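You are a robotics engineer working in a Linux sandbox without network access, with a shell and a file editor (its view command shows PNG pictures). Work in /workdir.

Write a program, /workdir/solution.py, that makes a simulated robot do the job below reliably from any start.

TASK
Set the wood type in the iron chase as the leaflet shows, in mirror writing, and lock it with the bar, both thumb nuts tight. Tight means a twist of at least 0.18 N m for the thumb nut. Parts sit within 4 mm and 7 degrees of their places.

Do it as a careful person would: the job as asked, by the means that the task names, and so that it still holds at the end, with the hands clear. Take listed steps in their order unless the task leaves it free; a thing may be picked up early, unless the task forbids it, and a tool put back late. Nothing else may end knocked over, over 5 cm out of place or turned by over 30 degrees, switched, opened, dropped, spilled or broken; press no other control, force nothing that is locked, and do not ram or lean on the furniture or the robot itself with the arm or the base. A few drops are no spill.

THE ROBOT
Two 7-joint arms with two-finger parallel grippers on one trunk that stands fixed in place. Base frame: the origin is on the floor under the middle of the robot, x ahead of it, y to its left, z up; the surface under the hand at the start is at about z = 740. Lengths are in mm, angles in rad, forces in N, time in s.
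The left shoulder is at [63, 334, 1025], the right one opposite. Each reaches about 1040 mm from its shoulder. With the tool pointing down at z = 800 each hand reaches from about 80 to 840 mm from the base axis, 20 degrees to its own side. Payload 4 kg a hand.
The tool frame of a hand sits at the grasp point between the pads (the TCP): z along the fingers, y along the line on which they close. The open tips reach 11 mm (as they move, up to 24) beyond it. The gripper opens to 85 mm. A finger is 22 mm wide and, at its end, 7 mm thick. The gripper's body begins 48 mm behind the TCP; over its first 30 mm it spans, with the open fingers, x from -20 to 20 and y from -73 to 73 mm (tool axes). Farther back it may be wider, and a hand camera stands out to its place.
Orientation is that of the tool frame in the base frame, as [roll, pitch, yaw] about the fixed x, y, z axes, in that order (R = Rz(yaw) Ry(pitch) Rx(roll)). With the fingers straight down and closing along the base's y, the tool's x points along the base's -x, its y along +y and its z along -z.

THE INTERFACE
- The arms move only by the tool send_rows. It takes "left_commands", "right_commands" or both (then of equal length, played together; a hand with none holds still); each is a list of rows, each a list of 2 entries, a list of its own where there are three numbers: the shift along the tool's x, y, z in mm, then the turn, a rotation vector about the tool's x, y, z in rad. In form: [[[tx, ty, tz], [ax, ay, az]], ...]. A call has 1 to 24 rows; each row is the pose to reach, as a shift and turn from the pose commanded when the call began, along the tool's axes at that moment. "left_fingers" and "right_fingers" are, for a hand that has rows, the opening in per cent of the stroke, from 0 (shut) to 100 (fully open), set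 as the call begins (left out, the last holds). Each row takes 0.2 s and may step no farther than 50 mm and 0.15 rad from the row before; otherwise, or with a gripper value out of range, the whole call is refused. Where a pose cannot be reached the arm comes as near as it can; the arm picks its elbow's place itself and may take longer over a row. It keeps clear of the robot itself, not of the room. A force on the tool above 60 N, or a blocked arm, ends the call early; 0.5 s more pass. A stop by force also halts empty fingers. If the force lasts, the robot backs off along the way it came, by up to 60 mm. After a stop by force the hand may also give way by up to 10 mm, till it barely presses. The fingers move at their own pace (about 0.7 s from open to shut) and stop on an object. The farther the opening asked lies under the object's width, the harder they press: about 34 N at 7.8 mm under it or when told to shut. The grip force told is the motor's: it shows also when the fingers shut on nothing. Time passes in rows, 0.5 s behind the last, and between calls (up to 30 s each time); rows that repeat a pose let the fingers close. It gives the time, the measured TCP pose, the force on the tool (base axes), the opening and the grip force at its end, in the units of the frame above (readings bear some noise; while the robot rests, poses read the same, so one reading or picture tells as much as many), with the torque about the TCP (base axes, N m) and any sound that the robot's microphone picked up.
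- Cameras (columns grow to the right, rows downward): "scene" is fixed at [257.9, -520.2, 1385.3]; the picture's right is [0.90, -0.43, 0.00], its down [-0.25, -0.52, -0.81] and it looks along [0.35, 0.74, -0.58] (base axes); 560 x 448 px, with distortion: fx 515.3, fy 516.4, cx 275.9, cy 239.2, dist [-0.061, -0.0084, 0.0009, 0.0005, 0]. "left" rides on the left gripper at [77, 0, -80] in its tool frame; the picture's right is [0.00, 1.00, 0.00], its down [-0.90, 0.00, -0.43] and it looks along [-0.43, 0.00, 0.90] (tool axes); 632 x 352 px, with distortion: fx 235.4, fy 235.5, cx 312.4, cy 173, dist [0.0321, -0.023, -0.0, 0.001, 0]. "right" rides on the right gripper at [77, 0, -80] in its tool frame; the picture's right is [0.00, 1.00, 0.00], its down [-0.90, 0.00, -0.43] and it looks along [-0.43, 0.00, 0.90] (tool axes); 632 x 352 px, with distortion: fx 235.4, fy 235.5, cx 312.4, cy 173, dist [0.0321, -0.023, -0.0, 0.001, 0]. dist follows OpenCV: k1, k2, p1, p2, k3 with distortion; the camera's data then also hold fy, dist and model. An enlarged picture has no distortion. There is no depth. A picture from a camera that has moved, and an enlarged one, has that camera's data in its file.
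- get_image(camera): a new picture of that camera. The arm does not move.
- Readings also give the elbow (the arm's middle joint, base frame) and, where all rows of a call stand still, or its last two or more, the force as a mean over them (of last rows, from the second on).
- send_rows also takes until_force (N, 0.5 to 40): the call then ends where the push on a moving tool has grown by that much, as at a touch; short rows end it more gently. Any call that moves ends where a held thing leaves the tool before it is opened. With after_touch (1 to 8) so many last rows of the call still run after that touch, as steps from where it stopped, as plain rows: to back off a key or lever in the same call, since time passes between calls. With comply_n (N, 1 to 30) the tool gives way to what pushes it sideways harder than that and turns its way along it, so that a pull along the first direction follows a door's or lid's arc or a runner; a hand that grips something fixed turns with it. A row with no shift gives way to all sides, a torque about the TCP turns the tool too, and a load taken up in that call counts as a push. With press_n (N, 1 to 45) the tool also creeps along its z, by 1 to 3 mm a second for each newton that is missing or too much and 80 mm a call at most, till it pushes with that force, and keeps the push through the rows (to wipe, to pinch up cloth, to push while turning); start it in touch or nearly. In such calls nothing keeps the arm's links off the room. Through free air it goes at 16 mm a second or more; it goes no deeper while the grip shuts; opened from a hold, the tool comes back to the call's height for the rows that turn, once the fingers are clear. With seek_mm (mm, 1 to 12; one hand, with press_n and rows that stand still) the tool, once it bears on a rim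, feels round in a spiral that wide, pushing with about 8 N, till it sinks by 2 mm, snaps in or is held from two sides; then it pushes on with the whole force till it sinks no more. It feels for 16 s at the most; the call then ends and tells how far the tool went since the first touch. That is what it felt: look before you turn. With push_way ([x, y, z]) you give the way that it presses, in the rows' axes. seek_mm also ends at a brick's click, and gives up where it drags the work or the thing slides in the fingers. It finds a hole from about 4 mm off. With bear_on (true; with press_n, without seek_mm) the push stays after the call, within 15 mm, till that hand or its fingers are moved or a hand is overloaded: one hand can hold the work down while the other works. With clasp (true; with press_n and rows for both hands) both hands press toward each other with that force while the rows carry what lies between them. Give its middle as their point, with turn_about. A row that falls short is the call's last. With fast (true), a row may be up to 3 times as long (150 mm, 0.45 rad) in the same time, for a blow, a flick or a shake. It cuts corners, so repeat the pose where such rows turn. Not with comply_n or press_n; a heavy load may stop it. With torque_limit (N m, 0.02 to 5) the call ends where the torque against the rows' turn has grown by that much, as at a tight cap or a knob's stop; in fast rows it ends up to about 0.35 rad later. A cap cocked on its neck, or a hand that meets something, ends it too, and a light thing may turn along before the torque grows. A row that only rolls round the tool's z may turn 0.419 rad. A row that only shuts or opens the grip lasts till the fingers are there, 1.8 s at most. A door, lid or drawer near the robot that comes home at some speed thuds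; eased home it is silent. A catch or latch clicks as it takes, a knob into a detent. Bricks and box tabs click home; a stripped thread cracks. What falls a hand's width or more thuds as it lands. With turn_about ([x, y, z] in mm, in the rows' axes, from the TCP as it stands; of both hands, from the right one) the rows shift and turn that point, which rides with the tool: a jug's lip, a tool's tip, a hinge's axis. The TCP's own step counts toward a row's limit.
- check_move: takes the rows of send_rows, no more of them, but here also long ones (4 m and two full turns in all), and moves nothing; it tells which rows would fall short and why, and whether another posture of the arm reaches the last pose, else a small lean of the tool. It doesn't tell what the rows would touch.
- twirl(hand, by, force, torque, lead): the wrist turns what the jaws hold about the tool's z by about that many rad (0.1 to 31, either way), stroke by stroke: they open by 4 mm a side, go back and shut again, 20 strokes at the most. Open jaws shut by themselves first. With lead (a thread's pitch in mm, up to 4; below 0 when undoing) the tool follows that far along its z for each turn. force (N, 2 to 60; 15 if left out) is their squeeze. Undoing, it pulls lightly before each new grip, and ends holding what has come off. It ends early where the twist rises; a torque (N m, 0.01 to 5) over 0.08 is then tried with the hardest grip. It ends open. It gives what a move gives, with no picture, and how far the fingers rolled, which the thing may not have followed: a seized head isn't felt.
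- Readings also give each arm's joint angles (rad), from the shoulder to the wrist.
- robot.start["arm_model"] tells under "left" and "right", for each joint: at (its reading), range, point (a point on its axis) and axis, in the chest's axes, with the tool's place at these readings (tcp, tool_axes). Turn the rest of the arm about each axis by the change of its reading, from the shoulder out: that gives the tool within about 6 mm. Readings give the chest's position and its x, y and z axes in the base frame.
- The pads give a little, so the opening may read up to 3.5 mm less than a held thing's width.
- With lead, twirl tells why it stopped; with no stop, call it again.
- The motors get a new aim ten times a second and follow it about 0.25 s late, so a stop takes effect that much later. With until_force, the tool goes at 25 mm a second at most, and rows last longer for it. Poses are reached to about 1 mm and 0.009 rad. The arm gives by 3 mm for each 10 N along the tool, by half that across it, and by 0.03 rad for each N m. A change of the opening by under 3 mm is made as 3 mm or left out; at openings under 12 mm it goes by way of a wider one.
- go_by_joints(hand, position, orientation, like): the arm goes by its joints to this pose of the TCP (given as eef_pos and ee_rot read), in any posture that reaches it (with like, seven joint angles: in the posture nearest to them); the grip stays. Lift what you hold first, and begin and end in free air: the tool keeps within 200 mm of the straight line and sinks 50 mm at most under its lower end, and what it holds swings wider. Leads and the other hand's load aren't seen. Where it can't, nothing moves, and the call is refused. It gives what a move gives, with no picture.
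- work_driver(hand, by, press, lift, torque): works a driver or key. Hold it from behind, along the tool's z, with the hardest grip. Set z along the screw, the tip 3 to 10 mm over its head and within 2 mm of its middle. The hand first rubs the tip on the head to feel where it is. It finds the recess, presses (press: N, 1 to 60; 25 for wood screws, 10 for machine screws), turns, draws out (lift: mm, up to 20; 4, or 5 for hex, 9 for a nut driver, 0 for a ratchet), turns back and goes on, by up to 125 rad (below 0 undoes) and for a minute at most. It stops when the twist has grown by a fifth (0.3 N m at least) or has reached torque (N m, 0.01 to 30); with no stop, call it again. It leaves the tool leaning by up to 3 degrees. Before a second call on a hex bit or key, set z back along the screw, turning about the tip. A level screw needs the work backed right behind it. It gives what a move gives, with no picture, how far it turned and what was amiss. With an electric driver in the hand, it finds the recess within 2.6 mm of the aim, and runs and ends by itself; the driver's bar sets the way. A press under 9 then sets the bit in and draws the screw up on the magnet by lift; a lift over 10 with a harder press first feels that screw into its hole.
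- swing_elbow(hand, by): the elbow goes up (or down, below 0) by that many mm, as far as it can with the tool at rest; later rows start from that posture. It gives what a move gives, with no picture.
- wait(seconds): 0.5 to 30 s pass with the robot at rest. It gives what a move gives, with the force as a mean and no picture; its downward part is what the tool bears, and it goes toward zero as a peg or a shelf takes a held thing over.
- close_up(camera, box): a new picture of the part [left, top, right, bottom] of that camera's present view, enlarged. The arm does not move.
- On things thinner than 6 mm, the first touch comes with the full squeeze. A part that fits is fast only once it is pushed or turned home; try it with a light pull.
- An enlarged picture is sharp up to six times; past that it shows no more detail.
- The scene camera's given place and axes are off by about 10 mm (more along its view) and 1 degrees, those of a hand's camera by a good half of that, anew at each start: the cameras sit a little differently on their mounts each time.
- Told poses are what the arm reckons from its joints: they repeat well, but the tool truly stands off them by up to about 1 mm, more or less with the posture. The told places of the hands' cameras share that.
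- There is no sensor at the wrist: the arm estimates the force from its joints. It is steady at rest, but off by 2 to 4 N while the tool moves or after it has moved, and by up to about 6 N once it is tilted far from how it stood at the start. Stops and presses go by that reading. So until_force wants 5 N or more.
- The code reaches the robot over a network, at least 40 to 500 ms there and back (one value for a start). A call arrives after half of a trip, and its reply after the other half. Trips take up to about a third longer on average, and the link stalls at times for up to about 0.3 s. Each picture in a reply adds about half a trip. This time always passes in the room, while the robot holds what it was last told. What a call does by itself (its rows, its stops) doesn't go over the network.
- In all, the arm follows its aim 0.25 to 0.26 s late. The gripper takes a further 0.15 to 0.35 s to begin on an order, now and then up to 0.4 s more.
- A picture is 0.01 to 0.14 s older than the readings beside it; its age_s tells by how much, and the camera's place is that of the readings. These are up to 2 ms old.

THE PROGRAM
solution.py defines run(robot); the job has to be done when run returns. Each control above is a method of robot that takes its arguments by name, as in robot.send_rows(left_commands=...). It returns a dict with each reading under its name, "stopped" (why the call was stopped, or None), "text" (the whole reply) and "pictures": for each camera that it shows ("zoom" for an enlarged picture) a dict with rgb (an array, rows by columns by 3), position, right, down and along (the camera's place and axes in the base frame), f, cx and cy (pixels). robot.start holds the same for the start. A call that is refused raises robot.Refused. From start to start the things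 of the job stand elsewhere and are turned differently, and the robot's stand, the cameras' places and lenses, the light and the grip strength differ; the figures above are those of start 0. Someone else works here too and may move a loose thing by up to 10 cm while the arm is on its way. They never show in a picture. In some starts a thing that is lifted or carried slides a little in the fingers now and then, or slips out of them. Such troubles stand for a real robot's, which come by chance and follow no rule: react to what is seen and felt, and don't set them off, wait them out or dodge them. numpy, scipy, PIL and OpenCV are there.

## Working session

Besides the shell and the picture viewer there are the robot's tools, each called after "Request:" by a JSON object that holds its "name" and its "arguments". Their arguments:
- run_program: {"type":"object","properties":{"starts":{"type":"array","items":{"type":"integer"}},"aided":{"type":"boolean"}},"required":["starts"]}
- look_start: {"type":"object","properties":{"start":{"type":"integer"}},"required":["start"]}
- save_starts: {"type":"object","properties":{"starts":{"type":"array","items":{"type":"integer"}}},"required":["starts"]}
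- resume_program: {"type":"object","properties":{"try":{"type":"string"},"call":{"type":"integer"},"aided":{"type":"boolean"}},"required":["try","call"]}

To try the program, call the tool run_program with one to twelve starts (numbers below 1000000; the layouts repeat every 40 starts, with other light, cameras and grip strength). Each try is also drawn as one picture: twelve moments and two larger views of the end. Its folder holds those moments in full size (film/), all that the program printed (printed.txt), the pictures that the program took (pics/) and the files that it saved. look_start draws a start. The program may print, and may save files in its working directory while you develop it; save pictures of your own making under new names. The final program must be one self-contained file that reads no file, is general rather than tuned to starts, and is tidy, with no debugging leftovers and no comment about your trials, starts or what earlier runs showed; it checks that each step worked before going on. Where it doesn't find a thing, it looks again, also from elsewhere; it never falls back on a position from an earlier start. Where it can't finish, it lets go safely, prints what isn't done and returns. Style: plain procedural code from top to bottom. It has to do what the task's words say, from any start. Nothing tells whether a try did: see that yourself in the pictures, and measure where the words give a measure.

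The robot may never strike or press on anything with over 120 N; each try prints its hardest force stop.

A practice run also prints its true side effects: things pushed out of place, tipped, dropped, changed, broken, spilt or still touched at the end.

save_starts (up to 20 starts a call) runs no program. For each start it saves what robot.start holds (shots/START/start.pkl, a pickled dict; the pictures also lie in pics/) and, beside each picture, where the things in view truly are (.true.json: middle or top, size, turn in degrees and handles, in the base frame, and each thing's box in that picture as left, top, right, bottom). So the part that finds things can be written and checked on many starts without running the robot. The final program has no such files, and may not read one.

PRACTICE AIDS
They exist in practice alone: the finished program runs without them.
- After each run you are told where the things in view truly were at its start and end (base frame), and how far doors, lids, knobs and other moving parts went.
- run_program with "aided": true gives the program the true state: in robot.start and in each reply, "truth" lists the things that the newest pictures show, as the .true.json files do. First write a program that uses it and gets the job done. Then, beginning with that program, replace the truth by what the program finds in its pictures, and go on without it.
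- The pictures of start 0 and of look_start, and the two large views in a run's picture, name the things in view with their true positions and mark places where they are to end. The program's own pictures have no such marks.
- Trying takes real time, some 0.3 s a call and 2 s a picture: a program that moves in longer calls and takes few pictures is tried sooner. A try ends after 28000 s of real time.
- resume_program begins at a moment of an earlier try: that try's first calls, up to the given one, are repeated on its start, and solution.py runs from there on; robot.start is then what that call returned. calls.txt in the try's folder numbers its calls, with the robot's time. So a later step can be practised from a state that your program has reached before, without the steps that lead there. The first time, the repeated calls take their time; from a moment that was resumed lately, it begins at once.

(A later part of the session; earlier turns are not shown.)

```bash
cd /workdir && cat dev/p1.py dev/p2.py dev/p3.py
```

```text
"""Set THANK / YOU in mirror writing in the iron chase and lock it with the bar and nuts.

Lengths are in mm, angles in rad, poses are 4 x 4 matrices in the base frame.
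"""
from functools import lru_cache
from itertools import product
from types import SimpleNamespace as Record

import cv2
import numpy as np
from numpy.lib.stride_tricks import sliding_window_view
from scipy.ndimage import distance_transform_edt
from scipy.spatial.transform import Rotation

DEG = np.pi / 180
X, Y, Z = np.eye(3)


class Unfinished(Exception):
    """The job cannot be carried on."""


# ---------------------------------------------------------------- poses

def unit(v):
    return v / np.maximum(np.linalg.norm(v, axis=-1, keepdims=True), 1e-9)


def wrap(angle):
    return (angle + np.pi) % (2 * np.pi) - np.pi


def turn(vector):
    """The pose that turns by this rotation vector."""
    pose = np.eye(4)
    pose[:3, :3] = cv2.Rodrigues(np.asarray(vector, float))[0]
    return pose


def shift(vector):
    pose = np.eye(4)
    pose[:3, 3] = vector
    return pose


def inverse(pose):
    return np.linalg.inv(pose)


def apply(pose, points):
    return np.asarray(points) @ pose[:3, :3].T + pose[:3, 3]


def rotation_vector(pose):
    return Rotation.from_matrix(pose[:3, :3]).as_rotvec()


def heading(vector):
    return np.arctan2(vector[1], vector[0])


def direction(angle):
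    return np.array([np.cos(angle), np.sin(angle), 0.0])


def swing(start, end):
    """The rotation vector of the shortest turn from one unit vector to another."""
    axis = np.cross(start, end)
    return unit(axis) * np.arctan2(np.linalg.norm(axis), start @ end)


def flat_pose(point, yaw):
    return shift(point) @ turn(Z * yaw)


def nudge(values):
    """A small change of pose; turns are given as the way they move a point 50 mm out."""
    return shift(values[:3]) @ turn(values[3:6] / 50)


# ---------------------------------------------------------------- the arms

UPPER_ARM, FOREARM, HAND_LENGTH = 420.8, 314.4, 309.5
REACH = 722                      # shoulder to wrist, with the elbow still a little bent
WRIST_ROLL = 2.88
SHOULDER = {"left": np.array([60.0, 330, 1025]), "right": np.array([60.0, -330, 1025])}
JOINT_SIGNS = {"left": np.array([-1, 1, 1, 1, 1, 1, 1]), "right": np.array([1, 1, -1, 1, -1, 1, -1])}
JOINT_AXES, LINKS = np.array([Z, Y, Z, Y, Z, Y, Z]), (0, 0, UPPER_ARM, 0, FOREARM, 0, HAND_LENGTH)
ELBOW_ROOM = 65.0                # from the elbow's middle to the wall
FINGERS_DOWN = turn(Y * np.pi)
STROKE = 85.0


def wrist_offset(hand, tool):
    return tool[:3, 3] - HAND_LENGTH * tool[:3, 2] - SHOULDER[hand]


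def joint_angles(hand, tool):
    """The joint angles for a tool pose, with the elbow up."""
    arm = wrist_offset(hand, tool)
    span = np.linalg.norm(arm)
    elbow = np.arccos(np.clip((span ** 2 - UPPER_ARM ** 2 - FOREARM ** 2) / (2 * UPPER_ARM * FOREARM), -1, 0.99))
    lean = np.arccos(arm[2] / span) - np.arctan2(FOREARM * np.sin(elbow), UPPER_ARM + FOREARM * np.cos(elbow))
    rest = (turn(Z * heading(arm)) @ turn(Y * (lean + elbow))).T @ tool
    wrist = [np.arctan2(rest[1, 2], rest[0, 2]), np.arccos(rest[2, 2]), np.arctan2(-rest[2, 1], rest[2, 0])]
    return JOINT_SIGNS[hand] * np.array([heading(arm), lean, 0, elbow] + wrist)


def strain(hand, tool):
    """How near a pose is to the arm's limits: 0 is at ease, infinite out of reach."""
    span = np.linalg.norm(wrist_offset(hand, tool))
    if not 270 < span < REACH:
        return np.inf
    sideways, bend, roll = abs(joint_angles(hand, tool)[4:])
    margins = [(REACH - span) / 25, (1.3 - sideways) / 0.15, (bend - 0.25) / 0.1, (1.95 - bend) / 0.1,
               (WRIST_ROLL - roll) / 0.4]
    return np.inf if min(margins) < 0 else sum(max(0, 1 - margin) for margin in margins)


def joint_frames(hand, joints):
    frames = [shift(SHOULDER[hand])]
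    for angle, axis, length in zip(JOINT_SIGNS[hand] * joints, JOINT_AXES, LINKS):
        frames.append(frames[-1] @ turn(axis * angle) @ shift(Z * length))
    return np.array(frames)


def elbow_path(hand, joints, poses):
    """Where the elbow will be as the tool goes through poses: the arm moves its joints as little as it can."""
    frames, path = joint_frames(hand, joints), []
    for pose in poses:
        tool, axes = frames[-1] @ turn(Z * np.pi), np.einsum("nij,nj->ni", frames[:-1, :3, :3], JOINT_AXES)
        jacobian = np.c_[np.cross(axes, tool[:3, 3] - frames[:-1, :3, 3]), axes].T
        step = np.r_[pose[:3, 3] - tool[:3, 3], rotation_vector(pose @ inverse(tool))]
        joints = joints + JOINT_SIGNS[hand] * (np.linalg.pinv(jacobian) @ step)
        frames = joint_frames(hand, joints)
        path.append(frames[3, :3, 3])


def command(cell, control, **arguments):
    cell.reading = getattr(cell.robot, control)(**arguments)
    return cell.reading


def tool_pose(cell, hand):
    pose = shift(cell.reading[hand + "_eef_pos"])
    pose[:3, :3] = Rotation.from_euler("xyz", cell.reading[hand + "_ee_rot"]).as_matrix()
    return pose


def opening(cell, hand):
    return cell.reading[hand + "_gripper_width"]


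def clear_of_wall(cell, hand, poses):
    """Those first poses in which the elbow stays off the wall. An elbow that hangs toward it is raised."""
    def path():
        return elbow_path(hand, cell.reading[hand + "_joint angles"], poses)[:, 1]

    limit = cell.wall - ELBOW_ROOM
    for _ in range(3):
        if cell.reading[hand + "_joint angles"][2] < -0.15 and path().max() > limit:
            command(cell, "swing_elbow", hand=hand, by=200)
    near = path() > max(limit, cell.reading[hand + "_elbow"][1] + 10)
    return poses[:max(1, near.argmax())] if near.any() else poses


def follow(cell, hand, poses, **options):
    """Send the tool through poses. Tells why it stopped early, or None."""
    while poses:
        leg = clear_of_wall(cell, hand, poses[:24])
        steps = [inverse(cell.aim[hand]) @ pose for pose in leg]
        rows = [[step[:3, 3].tolist(), rotation_vector(step).tolist()] for step in steps]
        stopped = command(cell, "send_rows", **{hand + "_commands": rows}, **options)["stopped"]
        if stopped:
            cell.aim[hand] = tool_pose(cell, hand)
            return stopped
        cell.aim[hand], poses = leg[-1], poses[len(leg):]
    return None


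def line(start, end, step):
    """Poses along the straight way from start to end."""
    way, spin = end[:3, 3] - start[:3, 3], rotation_vector(inverse(start) @ end)
    count = int(max(np.linalg.norm(way) / step, np.linalg.norm(spin) / 0.12)) + 1
    return [shift(way * share) @ start @ turn(spin * share) for share in np.arange(1, count + 1) / count]


def move(cell, hand, pose, step=25, **options):
    return follow(cell, hand, line(cell.aim[hand], pose, step), **options)


def move_by(cell, hand, way, step=25, **options):
    return move(cell, hand, shift(way) @ cell.aim[hand], step, **options)


def sweep(cell, hand, start, end):
    """Poses from start to end that turn the hand the way round that the wrist allows."""
    tilts = [swing(-Z, pose[:3, 2]) for pose in (start, end)]
    yaws = [heading(-(turn(-tilt) @ pose)[:3, 0]) for tilt, pose in zip(tilts, (start, end))]
    joints = JOINT_SIGNS[hand] * (joint_angles(hand, end) - cell.reading[hand + "_joint angles"])
    expected = joints[0] + joints[2] + joints[4] * 0.3 - joints[6]
    spin = expected + wrap(yaws[1] - yaws[0] - expected)
    way, lean = end[:3, 3] - start[:3, 3], tilts[1] - tilts[0]
    count = int(max(np.linalg.norm(way) / 40, (abs(spin) + np.linalg.norm(lean)) / 0.14)) + 1
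    return [shift(start[:3, 3] + way * share) @ turn(tilts[0] + lean * share)
            @ turn(Z * (yaws[0] + spin * share)) @ FINGERS_DOWN for share in np.arange(1, count + 1) / count]


def fingers(hand, width):
    """The option of a move that sets the fingers to a width."""
    return {hand + "_fingers": float(np.clip(width / STROKE * 100, 0, 100))}


def set_fingers(cell, hand, width):
    follow(cell, hand, [cell.aim[hand]], **fingers(hand, width))


def lag(cell, hand):
    """How far the tool is from its aim; a turn counts as at 100 mm out."""
    error = inverse(cell.aim[hand]) @ tool_pose(cell, hand)
    return max(np.linalg.norm(error[:3, 3]), 100 * np.linalg.norm(rotation_vector(error)))


def reset_posture(cell, hand):
    """Put the elbow back up and the tool on its aim."""
    pose = cell.aim[hand]
    try:
        command(cell, "go_by_joints", hand=hand, position=pose[:3, 3].tolist(), like=joint_angles(hand, pose).tolist(),
                orientation=Rotation.from_matrix(pose[:3, :3]).as_euler("xyz").tolist())
    except cell.robot.Refused:
        pass
    if lag(cell, hand) > 3:
        cell.aim[hand] = tool_pose(cell, hand)

# ---------------------------------------------------------------- shapes of the parts
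#
# The chase's frame lies in the middle of its top, as in the leaflet's view from above:
# x runs along the slots, away from the studs, and y points to the upper line.
# Every other part has its frame in the middle of its body, z up when it lies right.

TABLE = 740.0
BOARD = np.array([300.0, 440.0, 9.0])
CHASE = np.array([168.0, 168.0, 18.0])
SLOT_LENGTH, SLOT_WIDTH, SLOT_DEPTH, SLOT_Y = 136.0, 27.1, 9.3, 24.0
STUDS = np.array([[-55.5, 68.0, 11.0], [-55.5, -68.0, 11.0]])
BLOCK_LENGTH, BLOCK_HEIGHT, RELIEF = 26.0, 21.4, 1.6
NUT_RADIUS, NUT_HEIGHT, HEAD_HEIGHT, COLLAR_RADIUS, BORE = 12.8, 16.0, 10.0, 6.5, 3.2
PLATE, HANDLE, TONGUE = np.array([162.0, 24, 5]), np.array([42.0, 12, 14.5]), np.array([25.0, 24, 8.5])

# The two lines, each from the closed end of its slot toward the bar.
LINES = {SLOT_Y: ["T", "H", "A", "N", "K"], -SLOT_Y: ["red leaf", "Y", "O", "U", "green leaf"]}
WIDTH = {"T": 20, "H": 22, "A": 24, "N": 23, "K": 21,
         "red leaf": 23.5, "Y": 22, "O": 20.5, "U": 20.5, "green leaf": 23.5}


def mirrored(half):
    return half + [(-x, y) for x, y in half[::-1] if x]


def half_turned(half):
    return half + [(-x, -y) for x, y in half]


def rectangle(size, x=0.0, y=0.0):
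    return [(x + i * size[0] / 2, y + j * size[1] / 2) for i, j in ((1, -1), (1, 1), (-1, 1), (-1, -1))]


def circle(radius, x=0.0, count=12):
    return [(x + radius * np.cos(a), radius * np.sin(a)) for a in np.arange(count) * 2 * np.pi / count]


# Outlines of the raised faces, anticlockwise; holes run the other way.
LEAF = [mirrored([(0.4, -10.8), (0.5, -6.7), (6.8, -7.1), (6.1, -4.7), (10.0, -0.9), (8.9, 0.1), (9.6, 3.6),
                  (6.8, 2.8), (5.9, 4.0), (3.4, 2.0), (4.0, 7.2), (2.2, 6.8), (0, 10.7)])]
GLYPHS = {
    "T": [mirrored([(1.6, -10.4), (1.6, 7.2), (7.9, 7.2), (7.9, 10.4)])],
    "H": [mirrored([(5.7, -1.6), (5.7, -10.4), (8.9, -10.4), (8.9, 10.4), (5.7, 10.4), (5.7, 1.6)])],
    "A": [mirrored([(5.0, -5.5), (7.2, -10.4), (9.9, -10.4), (9.9, -8.4), (1.9, 10.4)]),
          [(0, 6.4), (3.7, -2.3), (-3.7, -2.3)]],
    "N": [half_turned([(-6.2, -10.4), (6.2, 5.2), (6.2, -10.4), (9.4, -10.4), (9.4, 10.4)])],
    "K": [[(5.2, -10.4), (8.4, -10.4), (8.4, 10.4), (5.2, 10.4), (5.2, 1.2), (-4.3, 10.4), (-8.4, 10.4),
           (-0.4, 1.9), (-8.4, -10.4), (-4.8, -10.4), (2.3, -0.8), (5.2, -3.5)]],
    "Y": [mirrored([(1.6, -10.4), (1.6, -1.2), (8.9, 9.1), (8.9, 10.4), (5.8, 10.4), (0, 2.3)])],
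    "O": [mirrored([(0, -10.5), (3.6, -9.9), (5.9, -8.5), (7.6, -6), (8.2, -3.3), (8.2, 3.3), (7.6, 6),
                    (5.9, 8.5), (3.6, 9.9), (0, 10.5)]),
          mirrored([(0, 7.2), (2.4, 6.8), (4.4, 4.9), (5, 2.8), (5, -2.8), (4.4, -4.9), (2.4, -6.8), (0, -7.2)])],
    "U": [mirrored([(0, -10.5), (3.7, -9.9), (6.1, -8.3), (7.7, -5.9), (8.2, -3), (8.2, 10.4), (5, 10.4),
                    (5, -2.6), (4.3, -4.9), (2.4, -6.6), (0, -7.1)])],
    "red leaf": LEAF, "green leaf": LEAF}

# When an edge shows: by whether its face and its wall look toward the camera (no/no, no/yes, yes/no, yes/yes).
CORNER, RIM, FOOT, SKYLINE, FLAT = range(5)
SHOWS = np.array([[0, 1, 1, 1], [0, 0, 1, 0], [0, 0, 0, 1], [0, 1, 1, 0], [0, 0, 1, 1]], bool)


def ring(polygon, z, face, rule, spacing, sign=0):
    """Edge samples round a level polygon. A row is: point, tangent, face normal, wall normal, rule, sign.

    The sign is 1 where the picture gets brighter along the wall's normal, -1 where darker, 0 if unknown.
    """
    corners = np.c_[np.array(polygon, float), np.full(len(polygon), z)]
    rows = []
    for a, b in zip(corners, np.roll(corners, -1, axis=0)):
        count, tangent = int(np.linalg.norm(b - a) / spacing + 0.5), unit(b - a)
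        rows += [np.r_[a + (b - a) * (i + 0.5) / count, tangent, face, np.cross(tangent, Z), rule, sign]
                 for i in range(count)]
    return np.reshape(rows, (-1, 14))


def relief(polygon, low, high, spacing, sign):
    """The outline of a dark raised shape: its rim where the wall is hidden, else the wall's foot."""
    return np.vstack([ring(polygon, high, Z, RIM, spacing, sign), ring(polygon, low, Z, FOOT, spacing, sign)])


def prism(polygon, low, high, spacing, upright=CORNER):
    corners = np.c_[np.array(polygon, float), np.zeros(len(polygon))]
    walls = np.cross(unit(np.roll(corners, -1, axis=0) - corners), Z)
    count = int((high - low) / spacing + 0.5)
    posts = [np.r_[corner + Z * (low + (high - low) * (i + 0.5) / count), Z, walls[k - 1], walls[k], upright, 0]
             for k, corner in enumerate(corners) for i in range(count)]
    return np.vstack([ring(polygon, high, Z, CORNER, spacing), ring(polygon, low, -Z, CORNER, spacing)] + posts)


def block_edges(name):
    top = BLOCK_HEIGHT / 2
    body = prism(rectangle((WIDTH.get(name, 22), BLOCK_LENGTH)), -top, top, 3)
    return np.vstack([body] + [relief(outline, top, top + RELIEF, 2.5, 1) for outline in GLYPHS.get(name, [])])


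def nut_edges():
    top, bore = NUT_HEIGHT / 2, circle(BORE)[::-1]
    collar = prism(circle(COLLAR_RADIUS, count=16), -top, top - HEAD_HEIGHT, 2.5, SKYLINE)
    return np.vstack([prism(circle(NUT_RADIUS, count=24), top - HEAD_HEIGHT, top, 3, SKYLINE),
                      collar[collar[:, 2] < top - HEAD_HEIGHT - 0.1],
                      ring(bore, top, Z, FLAT, 1.7), ring(bore, -top, -Z, FLAT, 1.7)])


def bar_edges():
    top = PLATE[2] / 2
    plate = prism(rectangle(PLATE), -top, top, 4)
    plate = plate[(abs(plate[:, 0]) < PLATE[0] / 2 - 3) | (abs(plate[:, 1]) < PLATE[1] / 2 - 3)]
    holes = [ring(circle(BORE, x)[::-1], top * side, Z * side, FLAT, 1.7) for x in STUDS[:, 1] for side in (1, -1)]
    lumps = np.vstack([prism(rectangle(HANDLE), top, top + HANDLE[2], 3)]
                      + [prism(rectangle(TONGUE, x), -top - TONGUE[2], -top, 3) for x in LINES])
    return np.vstack([plate, lumps[abs(lumps[:, 2]) > top + 0.1]] + holes)


def chase_edges(lines):
    body = relief(rectangle(CHASE), -CHASE[2], 0, 7, 1)
    body = body[abs(body[:, :2]).min(axis=1) < CHASE[0] / 2 - 8]
    slots = [relief(rectangle((SLOT_LENGTH, SLOT_WIDTH), 0, y)[::-1], -SLOT_DEPTH, 0, 5, 1) for y in lines]
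    return np.vstack([body] + slots)


EDGES = {name: block_edges(name) for name in list(GLYPHS) + ["block"]}
EDGES.update(nut=nut_edges(), bar=bar_edges(), chase=chase_edges(LINES), outside=chase_edges([]))


def lattice(low, high, spacing):
    """Points on the faces of a box."""
    counts = np.ceil((np.array(high) - low) / spacing).astype(int) + 1
    points = np.array(list(product(*map(np.linspace, low, high, counts))))
    return points[((points == low) | (points == high)).any(axis=1)]


# The room that the parts take, as boxes: (pose of the middle, size).
SOLIDS = {name: [(shift(Z * RELIEF / 2), (width, BLOCK_LENGTH, BLOCK_HEIGHT + RELIEF))] for name, width in WIDTH.items()}
SOLIDS["block"] = [(np.eye(4), (22, BLOCK_LENGTH, 22))]
SOLIDS["nut"] = [(flat_pose(Z * (NUT_HEIGHT - HEAD_HEIGHT) / 2, yaw), (24.2, 10, HEAD_HEIGHT))
                 for yaw in np.arange(0, 180, 45) * DEG] + [(np.eye(4), (10.5, 10.5, NUT_HEIGHT))]
SOLIDS["bar"] = ([(np.eye(4), PLATE), (shift(Z * (PLATE[2] + HANDLE[2]) / 2), HANDLE)]
                 + [(shift([x, 0, -(PLATE[2] + TONGUE[2]) / 2]), TONGUE) for x in LINES])
SOLIDS["chase"] = [(shift(-Z * CHASE[2] / 2), CHASE)] + [(shift(stud * [1, 1, 0.5]), (6, 6, stud[2])) for stud in STUDS]
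```

```bash
cd /workdir && cat dev/p4.py dev/p5.py dev/p6.py
```

```text
# ---------------------------------------------------------------- pictures

def camera_pose(picture):
    pose = shift(picture["position"])
    pose[:3, :3] = Rotation.from_matrix(np.c_[picture["right"], picture["down"], picture["along"]]).as_matrix()
    return pose


def project(view, points):
    """Pixels of points given in the camera's frame."""
    return points[..., :2] / np.maximum(points[..., 2:], 1) * view.focus + view.centre


def sample(image, pixels):
    return cv2.remap(image, pixels.astype(np.float32), None, cv2.INTER_LINEAR, borderValue=[np.nan] * 3)


def take_view(cell, hand, point, zoom):
    """An enlarged picture from a hand's camera, round a point."""
    wide = cell.lens[hand]
    size = np.array(wide["rgb"].shape[1::-1])
    ray = apply(inverse(tool_pose(cell, hand) @ cell.mount[hand]), point)
    half = size / zoom / 2
    middle = np.clip(ray[:2] / ray[2] * wide["f"] + [wide["cx"], wide["cy"]], half, size - half)
    picture = cell.robot.close_up(camera=hand, box=np.r_[middle - half, middle + half].tolist())["pictures"]["zoom"]
    tool = camera_pose(picture) @ inverse(cell.told_mount[hand])
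    view = Record(image=cv2.GaussianBlur(picture["rgb"].astype(np.float32), (0, 0), 0.7), focus=picture["f"],
                  centre=np.array([picture["cx"], picture["cy"]]), tool=tool, camera=tool @ cell.mount[hand])
    return without(view, finger_shapes(tool, opening(cell, hand)))


def without(view, shapes):
    """The view with convex things blanked out, each given by its corners."""
    image = view.image.copy()
    for points in shapes:
        points = apply(inverse(view.camera), points)
        if points[:, 2].min() > 10:
            cv2.fillConvexPoly(image, cv2.convexHull(project(view, points).astype(np.int32)), [np.nan] * 3)
    return Record(**{**vars(view), "image": image})


def finger_shapes(tool, width):
    points = gripper_points(round(width))
    return [apply(tool, points[(points[:, 2] > -35) & (side * points[:, 1] > 0)]) for side in (1, -1)]


def flatten(view, plane, half, scale):
    """The view drawn on the x-y plane of a pose: columns follow its x, rows its y."""
    axes = [np.arange(-reach, reach + scale / 2, scale) for reach in half]
    grid = np.dstack(np.meshgrid(*axes) + (np.zeros((len(axes[1]), len(axes[0]))),))
    image, shrink = view.image, scale * view.focus / abs(view.camera[2, 3] - plane[2, 3])
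    if shrink > 1.5:
        image = cv2.GaussianBlur(image, (0, 0), 0.4 * shrink)
    return sample(image, project(view, apply(inverse(view.camera) @ plane, grid)))


def blueness(image):
    return (image[..., 2] - image[..., 0]) / (image[..., 2] + image[..., 0] + 10)


# ---------------------------------------------------------------- fitting shapes to edges

def visible_edges(name, view, pose):
    """A part's edge samples that the camera sees, with their pixels and normals; the pose is in its frame."""
    edges = EDGES[name]
    toward = unit(inverse(pose)[:3, 3] - edges[:, :3])
    face, wall = (toward * edges[:, 6:9]).sum(axis=1), (toward * edges[:, 9:12]).sum(axis=1)
    end_on = abs((toward * edges[:, 3:6]).sum(axis=1)) > 0.97
    shown = SHOWS[edges[:, 12].astype(int), 2 * (face > 0) + (wall > 0)] & ~end_on
    edges, toward = edges[shown], toward[shown]
    if name in ("nut", "bar"):
        sight = edges[:, None, :3] + toward[:, None] * np.arange(2, 18, 3)[:, None]
        edges = edges[gaps(sight, SOLIDS[name]) > -0.4]
    pixels = project(view, apply(pose, edges[:, :3]))
    tangent = unit(project(view, apply(pose, edges[:, :3] + edges[:, 3:6])) - pixels)
    return edges, pixels, np.c_[-tangent[:, 1], tangent[:, 0]]


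def find_edges(name, view, pose, reach):
    """Where the picture shows each sample's edge, within reach mm of where the pose puts it."""
    edges, pixels, normals = visible_edges(name, view, pose)
    if not len(edges):
        return None
    mm = apply(pose, edges[:, :3])[:, 2] / view.focus
    steps = np.linspace(-1, 1, 2 * int(np.clip(reach / mm.mean(), 3, 60)) + 1)
    stride = steps[1] - steps[0]
    offsets = np.r_[-1 - 2 * stride, -1 - stride, steps, 1 + stride, 1 + 2 * stride] * (reach / mm)[:, None]
    profile = np.log(sample(view.image, pixels[:, None] + normals[:, None] * offsets[..., None]) + 25)
    change = profile[:, 2:] - profile[:, :-2]
    inside = np.isfinite(change).all(axis=(1, 2))
    change = np.nan_to_num(change)
    strength = np.linalg.norm(change, axis=2) * (change.sum(axis=2) * edges[:, 13:] >= 0)
    peak = (strength[:, 1:-1] >= strength[:, :-2]) & (strength[:, 1:-1] > strength[:, 2:])
    merit = np.minimum(strength[:, 1:-1], 0.35 + 0.1 * strength[:, 1:-1]) * peak * (1 - 0.6 * steps ** 2)
    best, each = merit.argmax(axis=1) + 1, np.arange(len(edges))
    before, at, after = strength[each, best - 1], strength[each, best], strength[each, best + 1]
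    fine = np.clip(0.5 * (before - after) / np.minimum(before - 2 * at + after, -1e-6), -0.5, 0.5)
    offset = (steps[best - 1] + fine * stride) * reach
    weight = np.clip((at - 0.03) / 0.15, 0, 1) * (merit.max(axis=1) > 0)
    return Record(points=edges[inside, :3], normals=normals[inside], mm=mm[inside], offset=offset[inside],
                  pixels=(pixels + normals * (offset / mm)[:, None])[inside], weight=weight[inside])


def fit_edges(name, views, place, spread, reaches):
    """Find the values for which place(values, view), a pose in the camera's frame, fits the views.

    spread tells how far each value may be from nought. Gives the values and the share of edges that match.
    """
    spread = np.array(spread, float)
    values, free = np.zeros(len(spread)), np.flatnonzero(spread)
    for reach in reaches:
        found = [(view, find_edges(name, view, place(values, view), reach)) for view in views]
        found = [(view, seen) for view, seen in found if seen is not None and len(seen.points)]
        if not found:
            return values, 0.0

        def misses(trial):
            return np.concatenate([((project(view, apply(place(trial, view), seen.points)) - seen.pixels)
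                                    * seen.normals).sum(axis=1) * seen.mm for view, seen in found])

        weight, miss = np.concatenate([seen.weight for _, seen in found]), misses(values)
        slopes = np.array([(misses(values + 0.01 * np.eye(len(values))[i]) - miss) / 0.01 for i in free]).T
        step, prior = np.zeros(len(free)), spread[free] ** -2
        for scale in np.array([0.6, 0.35, 0.2, 0.2]) * reach:
            trust = weight / (1 + ((miss + slopes @ step) / scale) ** 2) ** 2 / (2 * scale) ** 2
            step = -np.linalg.solve(slopes.T * trust @ slopes + np.diag(prior),
                                    slopes.T * trust @ miss + prior * values[free])
        values[free] += step
    return values, float(np.mean(weight * np.exp(-((miss + slopes @ step) / 0.45) ** 2)))


def fit_pose(name, views, pose, spread, reaches, axes=np.eye(4)):
    """Refine the pose of a part. The spread is for shifts and turns along the axes of a given pose."""
    pivot = shift(pose[:3, 3] - axes[:3, 3]) @ axes
    own = inverse(pivot) @ pose

    def moved(values):
        return pivot @ nudge(values) @ own

    values, match = fit_edges(name, views, lambda v, view: inverse(view.camera) @ moved(v), spread, reaches)
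    return moved(values), match


# ---------------------------------------------------------------- room to move

TRAVEL_HEIGHT = 850.0
LEAFLET_LEAN, LEAFLET_SIZE = 32 * DEG, np.array([200.0, 420, 315])
NEIGHBOUR_HEIGHT = 26.0          # of the things right of the board, above its top
WALL_GAP = 425.0                 # from the board's middle to the wall on its left


@lru_cache(maxsize=64)
def gripper_points(width, play=0):
    """Points on the outside of the gripper and wrist, in the tool's frame; each finger may open by play."""
    tip, inner = finger_tip(width), width / 2 + play
    crank = 0.8 * (1 - 2 * inner / STROKE)
    knuckle = np.array([37 + 31.5 * np.cos(crank) + 4 * np.sin(crank), -86 + 33 * np.sin(crank)])
    link = np.linspace([inner + 32, tip - 51], knuckle, 4)
    finger = [([-11, width / 2, tip - 22], [11, inner + 7, tip], 5.5),
              ([-7, inner + 7, tip - 37], [7, inner + 13, tip - 6], 8),
              ([-14, inner, tip - 51], [14, inner + 30, tip - 37], 15)]
    body = [([-20, -42, -85], [20, 42, -48], 28), ([-53, -17, -122], [-30, 17, -85], 25),
            ([66, -13, -116], [100, 13, -83], 34), ([35, -45, -165], [80, 45, -135], 45),
            ([-42, -42, -250], [42, 42, -100], 50), ([-48, -48, -355], [48, 48, -265], 96)]
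    points = np.vstack([lattice(*piece) for piece in finger] + [np.c_[np.full(4, x), link] for x in (-16, 16)])
    return np.vstack([points, points * [1, -1, 1]] + [lattice(*piece) for piece in body])


def finger_tip(width):
    """How far the tips reach beyond the TCP; they swing on an arc."""
    return np.sqrt(57.15 ** 2 - (width / 2 - 6.2) ** 2) - 33.5


def gaps(points, boxes):
    """The least distance from each set of points to any of the boxes, up to 100; below nought inside."""
    columns = np.ascontiguousarray(points.reshape(-1, 3).T, np.float32)
    least = np.full(columns.shape[1], 100, np.float32)
    for pose, size in boxes:
        into = np.float32(inverse(pose))
        outside = abs(into[:3, :3] @ columns + into[:3, 3:]) - np.float32(size)[:, None] / 2
        least = np.minimum(least, outside.max(axis=0))
    return least.reshape(points.shape[:-1]).min(axis=-1)


def corners(solids):
    return np.vstack([apply(pose, np.array(list(product((-0.5, 0.5), repeat=3))) * size) for pose, size in solids])


def solids(name, pose):
    return [(pose @ middle, size) for middle, size in SOLIDS[name]]


def shapes(parts):
    return [corners(solids(part.name, part.pose)) for part in parts]


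def obstacles(cell, but=None):
    return cell.fixtures + [solid for part in cell.parts if part is not but for solid in solids(part.name, part.pose)]


def travel(cell, hand, pose, load=np.zeros((0, 3)), **options):
    """Bring the tool and the points of its load to a pose, above all else. Tells why it stopped early, or None."""
    start, points = cell.aim[hand], np.vstack([gripper_points(STROKE / 2, STROKE / 4), load])
    for height in TRAVEL_HEIGHT + np.array([0, 30, 60, 100]):
        first, last = [shift(Z * max(0, height - end[2, 3])) @ end for end in (start, pose)]
        way = sweep(cell, hand, first, last)
        if gaps(np.array([apply(tool, points) for tool in way]), obstacles(cell)).min() > 12:
            break
    stopped = follow(cell, hand, (line(start, first, 25) if first[2, 3] > start[2, 3] else []) + way, **options)
    if stopped:
        return stopped
    if abs(cell.reading[hand + "_joint angles"][2]) > 0.35 or lag(cell, hand) > 3:
        reset_posture(cell, hand)
    return move(cell, hand, pose, 15) if np.linalg.norm(cell.aim[hand] - pose) > 0.01 else None


def park(cell, hand):
    """Put a hand out of the way, high up on its own side."""
    side = np.sign(SHOULDER[hand][1])
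    travel(cell, hand, flat_pose([330, 360 * side, 1060], np.pi) @ FINGERS_DOWN)


def use_hand(cell, hand):
    if cell.hand != hand:
        park(cell, cell.hand)
        cell.hand = hand


def sighting(cell, hand, point, offset):
    """A free tool pose from which the camera shows a point from about this offset, or None."""
    outward, options = unit((point - SHOULDER[hand]) * [1, 1, 0]), []
    for back, lean, roll in product((0, 30, 60, 100, 150), np.arange(0, 37, 12) * DEG, np.arange(-150, 151, 20) * DEG):
        tool = turn(np.cross(outward, Z) * lean) @ turn(Z * (heading(-outward) + roll)) @ FINGERS_DOWN
        tool = shift(point + offset - outward * back - (tool @ cell.mount[hand])[:3, 3]) @ tool
        ray = apply(inverse(tool @ cell.mount[hand]), point)
        across, down = ray[:2] / ray[2]
        if abs(across) < 0.9 and -0.5 < down < 0.02 and strain(hand, tool) < np.inf:
            twist = abs(joint_angles(hand, tool)[6] - cell.reading[hand + "_joint angles"][6])
            options.append((back / 30 + lean + 0.5 * abs(across) + abs(down + 0.3) + 0.15 * twist, tool))
    points, boxes = gripper_points(STROKE), obstacles(cell)
    options.sort(key=lambda option: option[0])
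    return next((tool for _, tool in options if gaps(apply(tool, points), boxes) > 25), None)


def look(cell, hand, point, offset, zoom):
    """Go and take a view of a point. Gives a list, empty where the arm cannot get there."""
    tool = sighting(cell, hand, point, offset)
    if tool is None:
        return []
    use_hand(cell, hand)
    return [] if travel(cell, hand, tool, **fingers(hand, STROKE)) else [take_view(cell, hand, point, zoom)]


# ---------------------------------------------------------------- the bench, the chase and the cameras

MAP_MIDDLE, MAP_HALF, MAP_SCALE = np.array([600.0, 120, 0]), (360, 440), 2
MAP_CORNER = MAP_MIDDLE[:2] - MAP_HALF
NEAREST = 300.0                  # no hand works nearer to the trunk
LOOKOUTS = [np.array([x, y, TABLE]) for x, row in ((390, (350, 120, -110)), (590, (-110, 120, 350)),
                                                   (770, (350, 120, -110))) for y in row]
LOOKOUT_SHIFTS = [[0, 0, 0], [-40, 50, 20], [30, -50, 40]]


def overview(cell, offset):
    return [view for point in LOOKOUTS for view in look(cell, "left", point + offset, Z * 410, 1.6)]


def blend(layers):
    """The mean of those layers that have a value."""
    seen = np.isfinite(layers).sum(axis=0)
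    return np.where(seen, np.nansum(layers, axis=0) / np.maximum(seen, 1), np.nan).astype(np.float32)


def map_layers(views, height):
    return [flatten(view, shift(MAP_MIDDLE + Z * height), MAP_HALF, MAP_SCALE) for view in views]


def map_point(pixel, height):
    return np.r_[MAP_CORNER + np.array(pixel) * MAP_SCALE, height]


def spot_board(views):
    """The pose of the middle of the blue board's top, or None."""
    image = np.nan_to_num(blend(map_layers(views, TABLE + BOARD[2])))
    blue = (blueness(image) > 0.1) & (image[..., 2] > 1.15 * image[..., 1])
    _, labels, stats, _ = cv2.connectedComponentsWithStats(
        cv2.morphologyEx(blue.astype(np.uint8), cv2.MORPH_OPEN, np.ones((5, 5))))
    areas = stats[1:, cv2.CC_STAT_AREA] * MAP_SCALE ** 2
    if areas.max(initial=0) < 0.5 * BOARD[0] * BOARD[1]:
        return None
    middle, _, angle = cv2.minAreaRect(cv2.findNonZero(np.uint8(labels == areas.argmax() + 1)))
    return flat_pose(map_point(middle, TABLE + BOARD[2]), ((angle + 45) % 90 - 45) * DEG)


def spot_leaflet(views, board):
    """The pose of the left end of the leaflet's foot: where behind the board the wood turns white."""
    tint = blueness(blend(map_layers(views, TABLE)))
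    along = np.arange(-400.0, 400, 4)
    span = np.ones(int(LEAFLET_SIZE[1] / 4))
    best = (-np.inf, None)
    for gap, yaw in product(np.arange(14, 110, 1.5), np.arange(-8, 8.1, 1) * DEG):
        foot = board @ flat_pose([BOARD[0] / 2 + gap, 0, -BOARD[2]], yaw)
        points = apply(foot, [Y * along[:, None] + X * side for side in (-3, 3)])
        before, behind = sample(tint, (points[..., :2] - MAP_CORNER) / MAP_SCALE)
        steps = np.convolve(np.nan_to_num(behind - before), span)[:len(along)]
        if steps.max() > best[0]:
            best = (steps.max(), foot @ shift(Y * along[steps.argmax()]))
    return best[1]


def spot_chase(views, barred):
    """The chase's rough pose, or None: a dark square with two lighter slots, and perhaps the bar across them."""
    height = TABLE + BOARD[2] + CHASE[2]
    image = blend(map_layers(views, height)).max(axis=2)
    image = np.log(np.nan_to_num(image, nan=np.nanmedian(image)) + 25)
    grid = np.dstack(np.meshgrid(*[np.arange(-52, 53) * MAP_SCALE] * 2))
    best = (0.45, None)
    for yaw in np.arange(0, 360 if barred else 180, 3) * DEG:
        x, y = (grid @ turn(Z * yaw)[:2, :2]).transpose(2, 0, 1)
        slots = (abs(x) < SLOT_LENGTH / 2) & (abs(abs(y) - SLOT_Y) < SLOT_WIDTH / 2)
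        light = (np.maximum(abs(x), abs(y)) > CHASE[0] / 2) | barred & (abs(x - STUDS[0, 0]) < PLATE[1] / 2)
        pattern = cv2.GaussianBlur(np.float32(np.maximum(0.7 * slots, light)), (0, 0), 1.5)
        _, score, _, corner = cv2.minMaxLoc(cv2.matchTemplate(image, pattern, cv2.TM_CCOEFF_NORMED))
        if score > best[0]:
            best = (score, flat_pose(map_point(np.array(corner) + 52, height), yaw))
    LOG("spot_chase", best[0], best[1] is not None and best[1][:3, 3])
    return best[1]


def with_lettering_below(views, chase):
    """Of the chase's two ways round, the one that has its name below the lower line."""
    def lettering(pose):
        patches = [flatten(view, pose @ shift([20, -66, 0]), (38, 5), 1).min(axis=2) for view in views]
        return np.median([np.std(np.log(patch + 25)) for patch in patches if np.isfinite(patch).all()] or [0])

    return max((chase, chase @ turn(Z * np.pi)), key=lettering)


def is_set(cell, name):
    return any(part.name == name and part.in_place for part in cell.parts)


def furnish(cell, board, leaflet, chase):
    """List what stands fast, as boxes to keep clear of. Parts that are set go with the chase."""
    depth, _, slant = LEAFLET_SIZE
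    for part in cell.parts:
        if part.in_place:
            part.pose = chase @ inverse(cell.chase) @ part.pose
    cell.board, cell.leaflet, cell.chase, cell.wall = board, leaflet, chase, board[1, 3] + WALL_GAP
    cell.fixtures = [(shift([600, 0, TABLE - 100]), (2000, 2000, 200)),
                     (board @ shift(-Z * BOARD[2] / 2), BOARD),
                     (board @ shift([0, -BOARD[1] / 2 - 305, 0]), (BOARD[0], 600, 2 * NEIGHBOUR_HEIGHT)),
                     (board @ shift(Y * (WALL_GAP + 100)), (2000, 200, 2000)),
                     (leaflet @ turn(Y * LEAFLET_LEAN) @ shift([depth / 2, -500, slant / 2]), (depth, 1010, slant))]
    cell.fixtures += solids("chase", chase)


def fit_mount(cell, hand, views, chase, reaches):
    """Fit the camera's place on the hand and the chase's pose to views from several sides."""
    def mount(values):
        return cell.mount[hand] @ nudge(values[:6])

    def place(values, view):
        return inverse(view.tool @ mount(values)) @ chase @ nudge(values[6:])

    edges = "outside" if any(part.in_place for part in cell.parts) else "chase"
    values, match = fit_edges(edges, views, place, [8, 8, 8, 0.6, 0.6, 0.6, 20, 20, 0, 0, 0, 3], reaches)
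    cell.mount[hand] = mount(values)
    for view in views:
        view.camera = view.tool @ cell.mount[hand]
    return chase @ nudge(values[6:]), match


def calibrate(cell, hand):
    """Look at the chase from all round and learn where the hand's camera sits. Gives the chase's pose, or None."""
    chase, views, match = cell.chase, [], 0
    outward = heading(chase[:3, 3] - SHOULDER[hand])
    for offset in [Z * 260] + [direction(outward + angle * DEG) * 110 + Z * 220 for angle in (-65, -135, 180, 135, 65)]:
        views += look(cell, hand, chase[:3, 3], offset, 1.4)
        chase, match = fit_mount(cell, hand, views, chase, [16, 10, 6, 3, 1.5, 1])
    LOG("calibrated", hand, chase[:3, 3], heading(chase[:3, 0]) / DEG, len(views), match=match)
    return with_lettering_below(views, chase) if match > 0.4 and len(views) > 3 else None


def learn_bench(cell):
    """Find the board, the leaflet and the chase, and calibrate the left camera. Gives the overview."""
    for offset in LOOKOUT_SHIFTS:
        views = overview(cell, offset)
        board, chase = (spot_board(views), spot_chase(views, is_set(cell, "bar"))) if views else (None, None)
        if board is None or chase is None:
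            continue
        furnish(cell, board, spot_leaflet(views, board) @ shift(-X * 15), chase)
        chase = calibrate(cell, "left")
        for view in views:
            view.camera = view.tool @ cell.mount["left"]
        board = spot_board(views)
        if board is not None and chase is not None:
            furnish(cell, board, spot_leaflet(views, board), chase)
            return [without(view, finger_shapes(view.tool, STROKE)) for view in views]
    raise Unfinished("the chase on its board was not found")
```

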